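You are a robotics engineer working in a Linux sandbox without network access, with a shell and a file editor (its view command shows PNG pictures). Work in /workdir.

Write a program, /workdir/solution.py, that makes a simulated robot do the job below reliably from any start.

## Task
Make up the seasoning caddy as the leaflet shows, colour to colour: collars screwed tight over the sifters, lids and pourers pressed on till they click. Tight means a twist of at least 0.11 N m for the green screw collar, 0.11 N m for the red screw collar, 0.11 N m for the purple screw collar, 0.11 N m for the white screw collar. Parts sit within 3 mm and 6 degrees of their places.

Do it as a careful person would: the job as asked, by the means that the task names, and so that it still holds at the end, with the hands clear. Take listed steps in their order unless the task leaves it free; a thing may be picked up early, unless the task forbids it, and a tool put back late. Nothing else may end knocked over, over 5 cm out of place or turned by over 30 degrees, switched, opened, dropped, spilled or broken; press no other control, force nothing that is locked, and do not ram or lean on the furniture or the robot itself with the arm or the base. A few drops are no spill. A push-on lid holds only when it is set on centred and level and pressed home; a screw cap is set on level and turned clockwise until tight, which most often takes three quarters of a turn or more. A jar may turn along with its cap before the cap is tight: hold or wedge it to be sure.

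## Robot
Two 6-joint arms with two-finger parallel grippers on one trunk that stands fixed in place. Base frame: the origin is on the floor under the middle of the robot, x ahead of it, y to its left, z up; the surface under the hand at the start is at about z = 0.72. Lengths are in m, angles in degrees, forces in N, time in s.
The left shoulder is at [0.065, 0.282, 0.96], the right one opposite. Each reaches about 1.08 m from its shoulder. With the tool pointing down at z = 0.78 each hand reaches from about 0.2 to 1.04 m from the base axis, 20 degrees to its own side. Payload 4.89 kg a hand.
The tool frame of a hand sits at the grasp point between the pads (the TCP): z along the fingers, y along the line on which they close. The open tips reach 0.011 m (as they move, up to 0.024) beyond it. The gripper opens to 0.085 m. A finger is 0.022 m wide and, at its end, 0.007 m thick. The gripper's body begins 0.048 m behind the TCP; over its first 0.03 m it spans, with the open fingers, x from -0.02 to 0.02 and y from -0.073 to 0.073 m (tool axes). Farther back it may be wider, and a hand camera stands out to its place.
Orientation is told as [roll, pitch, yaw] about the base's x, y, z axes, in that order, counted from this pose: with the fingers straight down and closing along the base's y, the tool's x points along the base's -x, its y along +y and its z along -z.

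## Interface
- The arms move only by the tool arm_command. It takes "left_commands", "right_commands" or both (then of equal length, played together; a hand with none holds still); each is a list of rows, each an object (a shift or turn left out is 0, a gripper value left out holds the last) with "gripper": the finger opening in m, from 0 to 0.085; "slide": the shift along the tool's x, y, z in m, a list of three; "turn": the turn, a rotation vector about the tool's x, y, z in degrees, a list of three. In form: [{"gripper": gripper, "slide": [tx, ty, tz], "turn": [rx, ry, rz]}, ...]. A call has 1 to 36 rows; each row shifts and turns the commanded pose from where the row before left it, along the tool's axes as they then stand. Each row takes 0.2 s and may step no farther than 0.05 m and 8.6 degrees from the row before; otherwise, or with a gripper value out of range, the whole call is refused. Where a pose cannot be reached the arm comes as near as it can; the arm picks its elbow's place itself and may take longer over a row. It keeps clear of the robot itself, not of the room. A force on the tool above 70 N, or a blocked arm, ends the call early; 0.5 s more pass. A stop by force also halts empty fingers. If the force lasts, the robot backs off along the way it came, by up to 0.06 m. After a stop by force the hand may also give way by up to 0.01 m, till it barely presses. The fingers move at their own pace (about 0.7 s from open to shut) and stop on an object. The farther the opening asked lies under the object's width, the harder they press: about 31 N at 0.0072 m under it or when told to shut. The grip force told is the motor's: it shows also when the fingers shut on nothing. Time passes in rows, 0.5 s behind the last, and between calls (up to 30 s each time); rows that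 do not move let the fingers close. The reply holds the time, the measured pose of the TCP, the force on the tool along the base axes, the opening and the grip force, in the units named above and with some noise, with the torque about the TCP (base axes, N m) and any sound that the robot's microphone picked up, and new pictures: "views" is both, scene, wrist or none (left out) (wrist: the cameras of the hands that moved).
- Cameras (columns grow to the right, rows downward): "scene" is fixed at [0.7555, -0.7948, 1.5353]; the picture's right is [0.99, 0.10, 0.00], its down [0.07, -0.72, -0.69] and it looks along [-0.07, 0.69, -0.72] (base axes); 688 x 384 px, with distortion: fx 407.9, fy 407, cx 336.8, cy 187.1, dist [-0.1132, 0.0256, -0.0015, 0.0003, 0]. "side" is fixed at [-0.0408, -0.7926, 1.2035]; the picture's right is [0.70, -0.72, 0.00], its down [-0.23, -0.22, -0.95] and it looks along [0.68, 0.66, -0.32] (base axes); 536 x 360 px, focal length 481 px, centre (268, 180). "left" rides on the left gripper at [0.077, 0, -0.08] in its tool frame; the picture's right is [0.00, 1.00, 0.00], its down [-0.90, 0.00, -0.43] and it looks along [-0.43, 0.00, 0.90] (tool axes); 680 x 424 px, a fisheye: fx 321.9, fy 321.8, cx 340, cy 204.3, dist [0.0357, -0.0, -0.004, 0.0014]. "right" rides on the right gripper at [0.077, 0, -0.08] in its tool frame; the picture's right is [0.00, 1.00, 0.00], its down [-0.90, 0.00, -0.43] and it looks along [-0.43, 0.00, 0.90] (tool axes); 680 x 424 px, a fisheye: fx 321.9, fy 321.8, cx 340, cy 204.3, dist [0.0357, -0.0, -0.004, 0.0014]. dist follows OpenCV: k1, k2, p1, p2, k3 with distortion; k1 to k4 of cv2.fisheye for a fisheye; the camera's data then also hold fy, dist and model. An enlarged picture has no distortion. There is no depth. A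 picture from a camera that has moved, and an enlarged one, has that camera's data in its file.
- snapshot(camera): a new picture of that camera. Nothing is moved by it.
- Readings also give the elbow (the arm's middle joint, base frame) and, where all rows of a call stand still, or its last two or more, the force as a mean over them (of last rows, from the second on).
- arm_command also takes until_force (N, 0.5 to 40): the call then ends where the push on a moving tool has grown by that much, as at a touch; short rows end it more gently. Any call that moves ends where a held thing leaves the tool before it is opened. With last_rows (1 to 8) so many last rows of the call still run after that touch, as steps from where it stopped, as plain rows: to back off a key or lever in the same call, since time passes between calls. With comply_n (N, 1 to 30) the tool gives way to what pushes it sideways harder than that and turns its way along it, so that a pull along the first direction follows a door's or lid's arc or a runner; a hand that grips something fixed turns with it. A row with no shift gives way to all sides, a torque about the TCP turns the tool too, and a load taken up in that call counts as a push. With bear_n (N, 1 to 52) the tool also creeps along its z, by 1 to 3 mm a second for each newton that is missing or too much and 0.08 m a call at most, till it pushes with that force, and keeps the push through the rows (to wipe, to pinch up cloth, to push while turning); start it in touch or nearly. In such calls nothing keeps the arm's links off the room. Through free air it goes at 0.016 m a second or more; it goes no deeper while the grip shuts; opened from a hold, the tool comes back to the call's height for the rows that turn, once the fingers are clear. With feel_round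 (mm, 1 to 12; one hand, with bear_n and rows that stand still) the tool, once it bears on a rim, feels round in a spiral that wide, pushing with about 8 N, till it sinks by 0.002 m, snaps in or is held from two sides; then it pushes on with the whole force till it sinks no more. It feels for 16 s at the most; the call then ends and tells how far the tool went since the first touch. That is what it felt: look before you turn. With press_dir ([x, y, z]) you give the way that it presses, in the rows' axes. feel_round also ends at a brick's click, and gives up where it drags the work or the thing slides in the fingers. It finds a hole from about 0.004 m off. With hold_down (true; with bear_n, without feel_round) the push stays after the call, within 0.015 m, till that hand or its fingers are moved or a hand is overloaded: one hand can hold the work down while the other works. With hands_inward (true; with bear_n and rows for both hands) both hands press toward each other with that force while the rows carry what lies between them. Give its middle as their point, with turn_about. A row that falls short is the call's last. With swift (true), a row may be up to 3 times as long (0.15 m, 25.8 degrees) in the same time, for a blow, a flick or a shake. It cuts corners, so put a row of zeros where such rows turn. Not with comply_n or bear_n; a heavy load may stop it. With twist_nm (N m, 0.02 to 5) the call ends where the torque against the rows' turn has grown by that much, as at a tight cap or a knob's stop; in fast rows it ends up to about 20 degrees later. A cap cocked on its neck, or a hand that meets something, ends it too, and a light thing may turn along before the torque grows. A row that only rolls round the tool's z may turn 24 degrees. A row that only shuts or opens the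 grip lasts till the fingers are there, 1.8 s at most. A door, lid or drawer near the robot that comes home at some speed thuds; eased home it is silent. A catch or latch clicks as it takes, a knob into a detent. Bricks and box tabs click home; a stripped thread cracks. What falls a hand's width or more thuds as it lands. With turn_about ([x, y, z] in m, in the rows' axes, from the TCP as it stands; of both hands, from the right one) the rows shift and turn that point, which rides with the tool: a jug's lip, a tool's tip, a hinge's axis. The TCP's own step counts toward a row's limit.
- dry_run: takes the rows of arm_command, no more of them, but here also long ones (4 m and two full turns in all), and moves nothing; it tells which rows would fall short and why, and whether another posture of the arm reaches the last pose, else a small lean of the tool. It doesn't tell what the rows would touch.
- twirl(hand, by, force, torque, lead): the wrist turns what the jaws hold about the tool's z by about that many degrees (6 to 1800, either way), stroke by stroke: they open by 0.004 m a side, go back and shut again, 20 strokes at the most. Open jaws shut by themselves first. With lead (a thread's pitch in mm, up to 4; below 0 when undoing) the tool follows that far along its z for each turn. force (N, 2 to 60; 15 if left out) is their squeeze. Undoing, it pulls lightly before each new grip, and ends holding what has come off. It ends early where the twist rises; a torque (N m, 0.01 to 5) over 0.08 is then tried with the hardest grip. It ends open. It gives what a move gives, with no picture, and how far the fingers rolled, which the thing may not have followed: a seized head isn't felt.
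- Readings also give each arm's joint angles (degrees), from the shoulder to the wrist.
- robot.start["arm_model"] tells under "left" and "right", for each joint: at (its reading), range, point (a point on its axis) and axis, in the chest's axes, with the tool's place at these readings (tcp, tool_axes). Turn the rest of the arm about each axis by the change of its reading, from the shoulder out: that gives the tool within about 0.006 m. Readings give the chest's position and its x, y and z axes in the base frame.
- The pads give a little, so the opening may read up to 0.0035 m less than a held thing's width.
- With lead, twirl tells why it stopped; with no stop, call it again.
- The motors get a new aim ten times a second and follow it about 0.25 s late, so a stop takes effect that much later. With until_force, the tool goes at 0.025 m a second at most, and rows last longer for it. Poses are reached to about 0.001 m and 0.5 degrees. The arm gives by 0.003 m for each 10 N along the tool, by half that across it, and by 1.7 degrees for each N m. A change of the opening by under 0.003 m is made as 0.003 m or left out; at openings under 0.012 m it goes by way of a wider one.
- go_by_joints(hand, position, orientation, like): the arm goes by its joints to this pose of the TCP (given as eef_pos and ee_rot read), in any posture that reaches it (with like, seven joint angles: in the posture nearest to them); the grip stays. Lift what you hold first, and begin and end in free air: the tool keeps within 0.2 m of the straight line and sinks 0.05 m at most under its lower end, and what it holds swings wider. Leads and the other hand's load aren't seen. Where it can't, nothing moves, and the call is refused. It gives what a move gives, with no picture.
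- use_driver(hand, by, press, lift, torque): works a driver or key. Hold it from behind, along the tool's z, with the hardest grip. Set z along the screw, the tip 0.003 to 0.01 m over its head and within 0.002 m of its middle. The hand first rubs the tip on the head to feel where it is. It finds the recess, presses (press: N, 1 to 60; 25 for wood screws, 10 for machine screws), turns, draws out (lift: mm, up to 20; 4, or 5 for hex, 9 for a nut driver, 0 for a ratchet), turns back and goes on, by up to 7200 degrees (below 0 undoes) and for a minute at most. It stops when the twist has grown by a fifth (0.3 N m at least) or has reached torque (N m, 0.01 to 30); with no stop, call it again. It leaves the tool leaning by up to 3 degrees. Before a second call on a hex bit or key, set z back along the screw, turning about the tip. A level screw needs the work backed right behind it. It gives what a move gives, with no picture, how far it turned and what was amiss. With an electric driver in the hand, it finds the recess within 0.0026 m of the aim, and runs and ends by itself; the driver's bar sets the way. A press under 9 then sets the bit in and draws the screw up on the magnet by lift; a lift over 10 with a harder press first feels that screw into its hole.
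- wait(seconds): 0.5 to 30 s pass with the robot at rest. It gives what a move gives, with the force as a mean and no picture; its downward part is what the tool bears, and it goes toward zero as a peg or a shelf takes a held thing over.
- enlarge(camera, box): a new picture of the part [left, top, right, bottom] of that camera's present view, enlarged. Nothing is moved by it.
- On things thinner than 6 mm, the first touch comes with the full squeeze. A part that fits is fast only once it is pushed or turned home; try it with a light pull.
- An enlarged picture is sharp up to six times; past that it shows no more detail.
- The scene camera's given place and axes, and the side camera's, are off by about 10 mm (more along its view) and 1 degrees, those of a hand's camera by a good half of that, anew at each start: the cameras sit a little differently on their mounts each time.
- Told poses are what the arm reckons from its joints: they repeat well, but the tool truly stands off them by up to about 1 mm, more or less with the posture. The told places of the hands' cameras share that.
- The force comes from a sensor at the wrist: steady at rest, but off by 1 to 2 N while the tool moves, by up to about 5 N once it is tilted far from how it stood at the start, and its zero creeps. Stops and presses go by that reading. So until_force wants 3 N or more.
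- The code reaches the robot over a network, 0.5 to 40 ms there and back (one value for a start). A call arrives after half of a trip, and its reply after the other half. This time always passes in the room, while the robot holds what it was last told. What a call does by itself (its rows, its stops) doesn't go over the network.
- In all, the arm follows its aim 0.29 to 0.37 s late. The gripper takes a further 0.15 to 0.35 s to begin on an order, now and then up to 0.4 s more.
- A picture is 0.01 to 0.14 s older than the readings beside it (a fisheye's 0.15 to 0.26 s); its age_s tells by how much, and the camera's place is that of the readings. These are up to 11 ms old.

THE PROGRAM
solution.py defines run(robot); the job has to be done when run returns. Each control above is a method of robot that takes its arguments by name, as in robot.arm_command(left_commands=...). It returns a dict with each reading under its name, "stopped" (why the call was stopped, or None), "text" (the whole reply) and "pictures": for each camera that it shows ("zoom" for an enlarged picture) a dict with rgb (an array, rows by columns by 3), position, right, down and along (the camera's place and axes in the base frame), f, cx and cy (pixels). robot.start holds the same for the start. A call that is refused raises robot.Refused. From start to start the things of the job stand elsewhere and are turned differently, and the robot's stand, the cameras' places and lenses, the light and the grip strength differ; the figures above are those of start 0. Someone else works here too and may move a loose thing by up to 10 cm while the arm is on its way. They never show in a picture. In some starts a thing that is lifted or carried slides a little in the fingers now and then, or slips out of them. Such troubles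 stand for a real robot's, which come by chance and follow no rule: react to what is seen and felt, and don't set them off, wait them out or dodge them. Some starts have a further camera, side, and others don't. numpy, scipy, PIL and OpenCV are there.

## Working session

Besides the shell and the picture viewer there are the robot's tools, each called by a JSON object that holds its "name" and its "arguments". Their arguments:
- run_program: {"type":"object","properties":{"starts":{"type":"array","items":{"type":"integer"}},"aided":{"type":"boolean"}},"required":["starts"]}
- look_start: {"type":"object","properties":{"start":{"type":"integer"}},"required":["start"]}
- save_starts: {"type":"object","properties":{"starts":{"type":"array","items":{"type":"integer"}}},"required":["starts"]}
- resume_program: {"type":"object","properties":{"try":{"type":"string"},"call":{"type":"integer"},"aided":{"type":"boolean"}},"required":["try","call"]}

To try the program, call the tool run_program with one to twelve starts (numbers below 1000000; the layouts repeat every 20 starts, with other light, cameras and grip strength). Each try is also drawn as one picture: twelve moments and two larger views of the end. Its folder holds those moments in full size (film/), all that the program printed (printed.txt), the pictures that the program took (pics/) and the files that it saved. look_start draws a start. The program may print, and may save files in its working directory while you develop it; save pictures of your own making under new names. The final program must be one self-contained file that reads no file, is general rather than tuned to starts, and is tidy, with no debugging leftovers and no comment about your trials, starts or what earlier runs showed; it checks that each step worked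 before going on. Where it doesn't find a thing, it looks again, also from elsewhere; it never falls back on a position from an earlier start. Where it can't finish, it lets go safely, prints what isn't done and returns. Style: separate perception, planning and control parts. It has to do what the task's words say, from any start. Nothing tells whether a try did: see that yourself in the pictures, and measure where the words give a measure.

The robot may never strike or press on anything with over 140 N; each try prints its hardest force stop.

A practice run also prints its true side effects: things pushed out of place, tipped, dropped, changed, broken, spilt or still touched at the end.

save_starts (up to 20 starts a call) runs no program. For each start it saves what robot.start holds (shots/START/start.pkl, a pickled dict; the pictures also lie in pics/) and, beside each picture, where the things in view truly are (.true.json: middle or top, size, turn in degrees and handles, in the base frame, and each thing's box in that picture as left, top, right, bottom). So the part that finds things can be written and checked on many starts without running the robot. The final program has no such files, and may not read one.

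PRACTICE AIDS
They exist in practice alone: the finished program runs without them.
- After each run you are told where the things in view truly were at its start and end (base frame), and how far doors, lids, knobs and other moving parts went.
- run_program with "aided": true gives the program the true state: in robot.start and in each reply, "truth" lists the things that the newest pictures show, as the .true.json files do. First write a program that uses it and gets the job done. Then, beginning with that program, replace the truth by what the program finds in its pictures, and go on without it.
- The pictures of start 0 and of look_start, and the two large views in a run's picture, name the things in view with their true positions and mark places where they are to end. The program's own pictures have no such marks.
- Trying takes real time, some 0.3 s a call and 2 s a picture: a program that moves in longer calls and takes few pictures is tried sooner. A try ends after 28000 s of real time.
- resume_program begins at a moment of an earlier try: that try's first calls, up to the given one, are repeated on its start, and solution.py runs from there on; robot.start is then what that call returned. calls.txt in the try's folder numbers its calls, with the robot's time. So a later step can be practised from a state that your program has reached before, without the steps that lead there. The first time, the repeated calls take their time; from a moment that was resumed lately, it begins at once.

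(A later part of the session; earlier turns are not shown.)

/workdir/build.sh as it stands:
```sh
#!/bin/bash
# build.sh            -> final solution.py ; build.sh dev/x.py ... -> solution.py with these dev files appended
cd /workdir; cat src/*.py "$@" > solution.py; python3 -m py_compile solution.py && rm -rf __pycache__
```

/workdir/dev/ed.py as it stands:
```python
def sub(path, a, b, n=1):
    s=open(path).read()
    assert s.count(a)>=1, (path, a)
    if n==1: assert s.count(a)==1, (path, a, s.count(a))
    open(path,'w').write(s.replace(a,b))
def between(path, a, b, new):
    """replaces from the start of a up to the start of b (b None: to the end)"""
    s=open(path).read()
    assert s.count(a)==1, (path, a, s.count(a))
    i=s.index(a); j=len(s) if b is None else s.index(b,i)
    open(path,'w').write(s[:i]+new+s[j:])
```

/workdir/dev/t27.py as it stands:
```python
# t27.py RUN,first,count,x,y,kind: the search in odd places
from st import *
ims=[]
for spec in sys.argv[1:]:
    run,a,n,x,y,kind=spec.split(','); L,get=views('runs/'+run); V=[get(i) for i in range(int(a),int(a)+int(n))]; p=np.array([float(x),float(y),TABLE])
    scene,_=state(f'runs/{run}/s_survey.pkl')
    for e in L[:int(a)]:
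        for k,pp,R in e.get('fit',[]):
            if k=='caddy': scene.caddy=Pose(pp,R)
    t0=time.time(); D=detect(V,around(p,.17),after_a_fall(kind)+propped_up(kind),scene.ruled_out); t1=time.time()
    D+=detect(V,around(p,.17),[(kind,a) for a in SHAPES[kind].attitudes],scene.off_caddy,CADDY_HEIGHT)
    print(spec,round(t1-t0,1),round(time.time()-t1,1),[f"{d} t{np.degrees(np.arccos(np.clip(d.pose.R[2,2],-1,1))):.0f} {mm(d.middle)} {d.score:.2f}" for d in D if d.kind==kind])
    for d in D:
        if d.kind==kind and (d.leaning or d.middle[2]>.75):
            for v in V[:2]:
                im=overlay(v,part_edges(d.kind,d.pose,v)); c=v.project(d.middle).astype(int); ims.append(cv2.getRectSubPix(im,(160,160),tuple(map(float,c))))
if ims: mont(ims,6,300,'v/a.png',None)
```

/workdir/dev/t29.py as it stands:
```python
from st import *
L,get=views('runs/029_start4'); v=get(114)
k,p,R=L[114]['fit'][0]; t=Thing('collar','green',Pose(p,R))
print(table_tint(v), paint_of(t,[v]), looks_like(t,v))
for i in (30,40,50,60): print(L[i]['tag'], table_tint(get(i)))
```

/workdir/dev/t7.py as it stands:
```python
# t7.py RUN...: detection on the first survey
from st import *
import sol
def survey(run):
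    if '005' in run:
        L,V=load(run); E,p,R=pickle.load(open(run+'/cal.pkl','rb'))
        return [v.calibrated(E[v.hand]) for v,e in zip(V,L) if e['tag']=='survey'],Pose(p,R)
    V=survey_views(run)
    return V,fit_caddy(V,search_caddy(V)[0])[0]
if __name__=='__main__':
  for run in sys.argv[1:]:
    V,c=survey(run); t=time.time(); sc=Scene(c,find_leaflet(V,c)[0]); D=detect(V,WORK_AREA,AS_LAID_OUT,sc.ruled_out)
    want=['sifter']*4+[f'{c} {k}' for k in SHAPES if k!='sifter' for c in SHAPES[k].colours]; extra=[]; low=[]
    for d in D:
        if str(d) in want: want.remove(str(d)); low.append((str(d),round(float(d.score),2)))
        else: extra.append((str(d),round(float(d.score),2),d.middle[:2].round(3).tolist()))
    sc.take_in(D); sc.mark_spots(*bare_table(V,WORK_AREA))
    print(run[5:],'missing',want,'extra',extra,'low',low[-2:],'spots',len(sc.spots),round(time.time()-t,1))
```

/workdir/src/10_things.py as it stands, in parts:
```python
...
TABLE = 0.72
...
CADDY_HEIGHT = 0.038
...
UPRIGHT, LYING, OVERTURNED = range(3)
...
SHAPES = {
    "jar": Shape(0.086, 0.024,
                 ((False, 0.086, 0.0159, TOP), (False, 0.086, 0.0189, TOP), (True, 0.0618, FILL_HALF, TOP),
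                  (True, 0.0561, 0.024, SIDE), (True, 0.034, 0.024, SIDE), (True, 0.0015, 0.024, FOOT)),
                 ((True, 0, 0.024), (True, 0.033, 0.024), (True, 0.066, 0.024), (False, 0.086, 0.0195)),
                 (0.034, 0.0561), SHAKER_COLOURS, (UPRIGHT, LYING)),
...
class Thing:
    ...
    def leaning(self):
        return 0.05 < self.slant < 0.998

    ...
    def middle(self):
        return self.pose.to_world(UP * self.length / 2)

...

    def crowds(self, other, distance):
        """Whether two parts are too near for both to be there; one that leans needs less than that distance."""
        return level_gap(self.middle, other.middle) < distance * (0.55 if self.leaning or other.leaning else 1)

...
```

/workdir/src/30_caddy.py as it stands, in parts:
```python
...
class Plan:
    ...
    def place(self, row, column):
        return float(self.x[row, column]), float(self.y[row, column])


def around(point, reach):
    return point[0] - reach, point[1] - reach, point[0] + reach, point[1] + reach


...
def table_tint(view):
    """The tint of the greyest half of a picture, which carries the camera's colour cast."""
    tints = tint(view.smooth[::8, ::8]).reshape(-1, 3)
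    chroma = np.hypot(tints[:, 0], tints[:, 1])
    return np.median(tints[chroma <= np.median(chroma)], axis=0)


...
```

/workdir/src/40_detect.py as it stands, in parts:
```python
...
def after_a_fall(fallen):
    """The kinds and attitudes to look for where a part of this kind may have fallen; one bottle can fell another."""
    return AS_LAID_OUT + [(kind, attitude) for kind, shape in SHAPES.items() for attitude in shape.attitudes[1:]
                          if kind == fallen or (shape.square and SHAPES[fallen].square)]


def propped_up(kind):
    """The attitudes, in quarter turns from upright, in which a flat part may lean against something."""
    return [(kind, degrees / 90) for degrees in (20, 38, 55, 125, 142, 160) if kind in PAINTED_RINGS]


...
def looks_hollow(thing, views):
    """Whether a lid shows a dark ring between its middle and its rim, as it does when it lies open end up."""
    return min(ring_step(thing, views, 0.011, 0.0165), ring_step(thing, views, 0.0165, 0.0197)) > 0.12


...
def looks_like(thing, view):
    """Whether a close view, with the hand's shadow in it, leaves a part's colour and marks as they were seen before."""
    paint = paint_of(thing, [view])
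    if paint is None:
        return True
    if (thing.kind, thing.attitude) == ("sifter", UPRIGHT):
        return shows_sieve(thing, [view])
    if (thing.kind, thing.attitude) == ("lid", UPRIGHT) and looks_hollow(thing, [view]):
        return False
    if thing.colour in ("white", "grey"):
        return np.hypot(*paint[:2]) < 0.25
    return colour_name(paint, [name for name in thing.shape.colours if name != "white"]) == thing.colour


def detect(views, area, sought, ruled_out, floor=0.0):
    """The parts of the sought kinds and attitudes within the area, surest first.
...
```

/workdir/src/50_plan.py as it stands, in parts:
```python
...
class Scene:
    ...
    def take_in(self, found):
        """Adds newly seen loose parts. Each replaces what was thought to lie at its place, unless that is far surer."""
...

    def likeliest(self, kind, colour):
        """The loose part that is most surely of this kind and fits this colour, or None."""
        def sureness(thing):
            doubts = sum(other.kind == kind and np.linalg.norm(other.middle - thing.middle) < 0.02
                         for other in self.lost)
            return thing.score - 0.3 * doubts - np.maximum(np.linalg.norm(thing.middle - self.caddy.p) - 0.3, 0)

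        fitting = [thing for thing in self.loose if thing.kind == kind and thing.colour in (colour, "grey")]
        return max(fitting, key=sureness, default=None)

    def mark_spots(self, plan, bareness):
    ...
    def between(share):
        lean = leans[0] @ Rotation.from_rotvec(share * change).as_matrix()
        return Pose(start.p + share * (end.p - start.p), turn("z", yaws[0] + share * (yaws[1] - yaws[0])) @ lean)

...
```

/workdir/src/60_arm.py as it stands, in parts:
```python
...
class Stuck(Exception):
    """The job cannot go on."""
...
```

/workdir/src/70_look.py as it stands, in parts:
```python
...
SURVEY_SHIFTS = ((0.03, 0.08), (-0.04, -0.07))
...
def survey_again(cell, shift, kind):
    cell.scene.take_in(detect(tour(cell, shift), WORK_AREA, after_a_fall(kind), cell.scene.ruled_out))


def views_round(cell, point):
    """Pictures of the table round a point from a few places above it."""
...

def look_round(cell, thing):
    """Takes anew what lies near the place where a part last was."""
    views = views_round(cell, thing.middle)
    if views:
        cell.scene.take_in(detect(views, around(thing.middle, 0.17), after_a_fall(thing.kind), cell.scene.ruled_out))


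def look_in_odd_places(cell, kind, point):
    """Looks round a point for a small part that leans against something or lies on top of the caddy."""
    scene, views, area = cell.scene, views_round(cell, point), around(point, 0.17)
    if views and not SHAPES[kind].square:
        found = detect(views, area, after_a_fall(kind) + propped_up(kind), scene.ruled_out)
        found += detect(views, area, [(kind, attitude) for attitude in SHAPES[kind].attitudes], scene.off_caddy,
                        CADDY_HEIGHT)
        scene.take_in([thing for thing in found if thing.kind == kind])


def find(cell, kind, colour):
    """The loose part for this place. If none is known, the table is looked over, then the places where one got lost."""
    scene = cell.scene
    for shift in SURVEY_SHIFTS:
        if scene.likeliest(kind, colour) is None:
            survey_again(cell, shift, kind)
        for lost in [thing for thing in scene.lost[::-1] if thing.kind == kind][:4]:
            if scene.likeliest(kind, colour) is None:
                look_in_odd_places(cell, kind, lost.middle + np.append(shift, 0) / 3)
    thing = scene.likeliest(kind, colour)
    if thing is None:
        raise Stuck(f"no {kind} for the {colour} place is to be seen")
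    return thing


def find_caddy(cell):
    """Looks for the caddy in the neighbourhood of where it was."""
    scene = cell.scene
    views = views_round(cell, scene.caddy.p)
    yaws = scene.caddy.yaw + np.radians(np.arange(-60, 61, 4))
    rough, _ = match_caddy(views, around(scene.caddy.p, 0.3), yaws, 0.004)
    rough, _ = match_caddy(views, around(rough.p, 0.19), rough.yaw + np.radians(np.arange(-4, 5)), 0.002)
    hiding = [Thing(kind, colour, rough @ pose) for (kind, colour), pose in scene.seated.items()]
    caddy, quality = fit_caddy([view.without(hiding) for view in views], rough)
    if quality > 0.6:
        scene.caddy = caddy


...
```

```bash
cd /workdir && export PYTHONPATH=$PYTHONPATH:dev && python3 - <<'EOF'
from ed import *
sub('src/40_detect.py','''    if (thing.kind, thing.attitude) == ("lid", UPRIGHT) and looks_hollow(thing, [view]):
        return False
''','''    if (thing.kind, thing.attitude) == ("lid", UPRIGHT) and looks_hollow(thing, [view]):
        return False
    if np.hypot(*table_tint(view)[:2]) > 0.2 and thing.middle[2] > TABLE + CADDY_HEIGHT:
        return True  # the caddy fills the view, and leaves no grey to judge a colour by
''')
sub('src/50_plan.py','''    def likeliest(self, kind, colour):
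        """The loose part that is most surely of this kind and fits this colour, or None."""
        def sureness(thing):
            doubts = sum(other.kind == kind and np.linalg.norm(other.middle - thing.middle) < 0.02
                         for other in self.lost)
            return thing.score - 0.3 * doubts - np.maximum(np.linalg.norm(thing.middle - self.caddy.p) - 0.3, 0)

        fitting = [thing for thing in self.loose if thing.kind == kind and thing.colour in (colour, "grey")]
        return max(fitting, key=sureness, default=None)
''','''    def doubts(self, thing):
        """How often a part of this kind has been written off at this one's place."""
        return sum(other.kind == thing.kind and np.linalg.norm(other.middle - thing.middle) < 0.02
                   for other in self.lost)

    def likeliest(self, kind, colour):
        """The loose part that is most surely of this kind and fits this colour, or None."""
        def sureness(thing):
            return thing.score - 0.3 * self.doubts(thing) - max(np.linalg.norm(thing.middle - self.caddy.p) - 0.3, 0)

        return max((thing for thing in self.loose if thing.fits(kind, colour)), key=sureness, default=None)
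''')
sub('src/10_things.py','''    def crowds(self, other, distance):''','''    def fits(self, kind, colour):
        """Whether it is the part for such a place; the sifters are all alike."""
        return self.kind == kind and self.colour in (colour, "grey")

    def crowds(self, other, distance):''')
between('src/70_look.py','def look_round(cell, thing):','def find_caddy(cell):','''def look_round(cell, thing):
    """Takes anew what lies near the place where a part last was. If it was missed there before, it may be leaning."""
    scene, views = cell.scene, views_round(cell, thing.middle)
    sought = after_a_fall(thing.kind) + propped_up(thing.kind) * (scene.doubts(thing) > 1)
    if views:
        scene.take_in(detect(views, around(thing.middle, 0.17), sought, scene.ruled_out))


def look_in_odd_places(cell, kind, colour, point):
    """Looks round a point for a small part that leans against something or lies on top of the caddy."""
    scene, views, area = cell.scene, views_round(cell, point), around(point, 0.17)
    stable = [(kind, attitude) for attitude in SHAPES[kind].attitudes if attitude != LYING or kind == "pourer"]
    if views and not SHAPES[kind].square:
        found = detect(views, area, after_a_fall(kind) + propped_up(kind), scene.ruled_out)
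        found += detect(views, area, stable, scene.off_caddy, CADDY_HEIGHT)
        scene.take_in([thing for thing in found if thing.fits(kind, colour)])


def find(cell, kind, colour):
    """The loose part for this place. If none is known, the table is looked over, then the places where one got lost."""
    scene = cell.scene
    for shift in SURVEY_SHIFTS:
        if scene.likeliest(kind, colour) is None:
            survey_again(cell, shift, kind)
        for lost in [thing for thing in scene.lost[::-1] if thing.fits(kind, colour)][:4]:
            if scene.likeliest(kind, colour) is None:
                look_in_odd_places(cell, kind, colour, lost.middle + np.append(shift, 0) / 3)
    thing = scene.likeliest(kind, colour)
    if thing is None:
        raise Stuck(f"no {kind} for the {colour} place is to be seen")
    return thing


''')
EOF
./build.sh && cat dev/sol.py && python3 dev/t27.py 029_start6,72,3,0.400,0.044,sifter 029_start6,45,3,0.745,-0.025,lid 029_start4,45,3,0.315,0.150,sifter; python3 dev/t29.py; awk 'length>120' src/*.py
```

```text
import glob,pickle,time,sys
exec(''.join(open(f).read() for f in sorted(glob.glob('/workdir/src/*.py'))))
from mont import mont
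def rpy(r,p,y): return Rotation.from_euler('xyz',[r,p,y],degrees=True).as_matrix()@np.diag([-1.,1,-1])
def load(run):
    L=pickle.load(open(run+'/log.pkl','rb'))
    return L,[View(e['pic'],e['hand'],Pose(np.array(e['state'][e['hand']+'_eef_pos']),rpy(*e['state'][e['hand']+'_ee_rot'])),e['state'][e['hand']+'_gripper_width']) for e in L]
def overlay(v,edges,im=None,col=(0,255,255)):
    im=v.rgb.copy() if im is None else im
    u=v.project(edges.points); ok=(edges.weights>0)&v.sees(u[None])[0]
    for a in u[ok]: cv2.circle(im,tuple(np.round(a*16).astype(int)),22,col,-1,cv2.LINE_AA,4)
    return im
029_start6,72,3,0.400,0.044,sifter 11.8 0.1 ['sifter t15 [400.5, 44.5, 727.8] 1.52']
029_start6,45,3,0.745,-0.025,lid 17.3 3.7 ['white lid t33 [743.3, -26.1, 737.6] 1.45', 'red lid t17 [613.0, 140.6, 730.1] 1.18', 'red lid t23 [769.2, -192.8, 733.9] 0.79', 'white lid t90 [696.8, -116.9, 779.5] 0.78']
029_start4,45,3,0.315,0.150,sifter 13.4 0.1 ['sifter t0 [243.8, 109.0, 725.5] 1.76', 'sifter t0 [447.2, 99.8, 725.5] 1.74', 'sifter t16 [314.8, 150.2, 729.2] 1.73']
[0.22709656 0.40480852 4.546945  ] [-0.8331692  -0.1462872  -0.06266427] True
seen_in_hand [-0.01267242 -0.00085187  4.7959557 ]
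seen_in_hand [-0.00098705  0.012743    4.57514   ]
views_round [-0.01575184 -0.00879431  4.6499195 ]
confirm [-0.00990438  0.          4.4453626 ]
```

```bash
cd /workdir && export PYTHONPATH=$PYTHONPATH:dev && python3 - <<'EOF'
from ed import *
sub('src/70_look.py','''    if views:
        scene.take_in(detect(views, around(thing.middle, 0.17), sought, scene.ruled_out))
''','''    found = detect(views, around(thing.middle, 0.17), sought, scene.ruled_out) if views else []
    scene.take_in([other for other in found if not other.leaning or other.crowds(thing, 0.04)])
''')
EOF
cat dev/e11.py; ./build.sh dev/hook.py dev/e11.py && cp -r src old/src_f; time python3 dev/t7.py runs/028_start6[0-3] 2>&1 | tail -8
```

```text
# end inspection: close pictures, and in some starts the torque at which each collar comes undone
_withdraw = withdraw
def withdraw(cell):
    try:
        arm, scene = cell.worker, cell.scene
        if not still_to_do(cell):
            ims = []
            for tw in (60, -120):
                for twist in (tw, tw + 40, tw - 40):
                    yaw = arm.chain.bearing(scene.caddy.p) + np.radians(twist)
                    spot = hand_pose(scene.caddy.p + UP * 0.24 + turn('z', yaw) @ (-0.06, 0, 0), yaw)
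                    if scene.room_for(arm.chain, [spot], arm.body()) > 0.02:
                        cell.travel(arm, spot); pts = caddy_edges().placed(scene.caddy).points
                        ims.append(arm.look(np.concatenate([pts, pts + UP * 0.1])).rgb); break
            cv2.imwrite('end.jpg', np.hstack(ims)[..., ::-1])
            if int(scene.caddy.p[0] * 1e4) % 4 == 0:
                for colour in SHAKER_COLOURS:
                    hover_over(cell, 'collar', colour, 0); arm.close_on(round_collar(cell, colour, 0.0)); T = []
                    for _ in range(9):
                        r = arm.send([{'turn': [0, 0, -3]}, {}, {}]); T.append(r[arm.hand + '_ft_torque'][2])
                    arm.aim = arm.pose; print('undo', colour, T); arm.rise_over(arm.release())
    except Exception: traceback.print_exc()
    _withdraw(cell)
028_start60 missing [] extra [] low [('brown pourer', 0.88), ('yellow pourer', 0.85)] spots 65 14.7
028_start61 missing [] extra [] low [('brown cruet', 0.97), ('brown pourer', 0.96)] spots 40 14.2
028_start62 missing ['brown pourer'] extra [] low [('yellow pourer', 1.03), ('brown cruet', 1.03)] spots 77 12.5
028_start63 missing [] extra [] low [('yellow pourer', 0.99), ('brown pourer', 0.83)] spots 147 14.5
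real	1m2.090s
user	1m7.236s
sys	0m2.235s
```

```bash
cd /workdir && sed -i 's/% 4 == 0/% 3 == 0/' dev/e11.py && ./build.sh dev/hook.py dev/e11.py && python3 -c "import ast;ast.parse(open('solution.py').read())"
```

```text
(no output)
```

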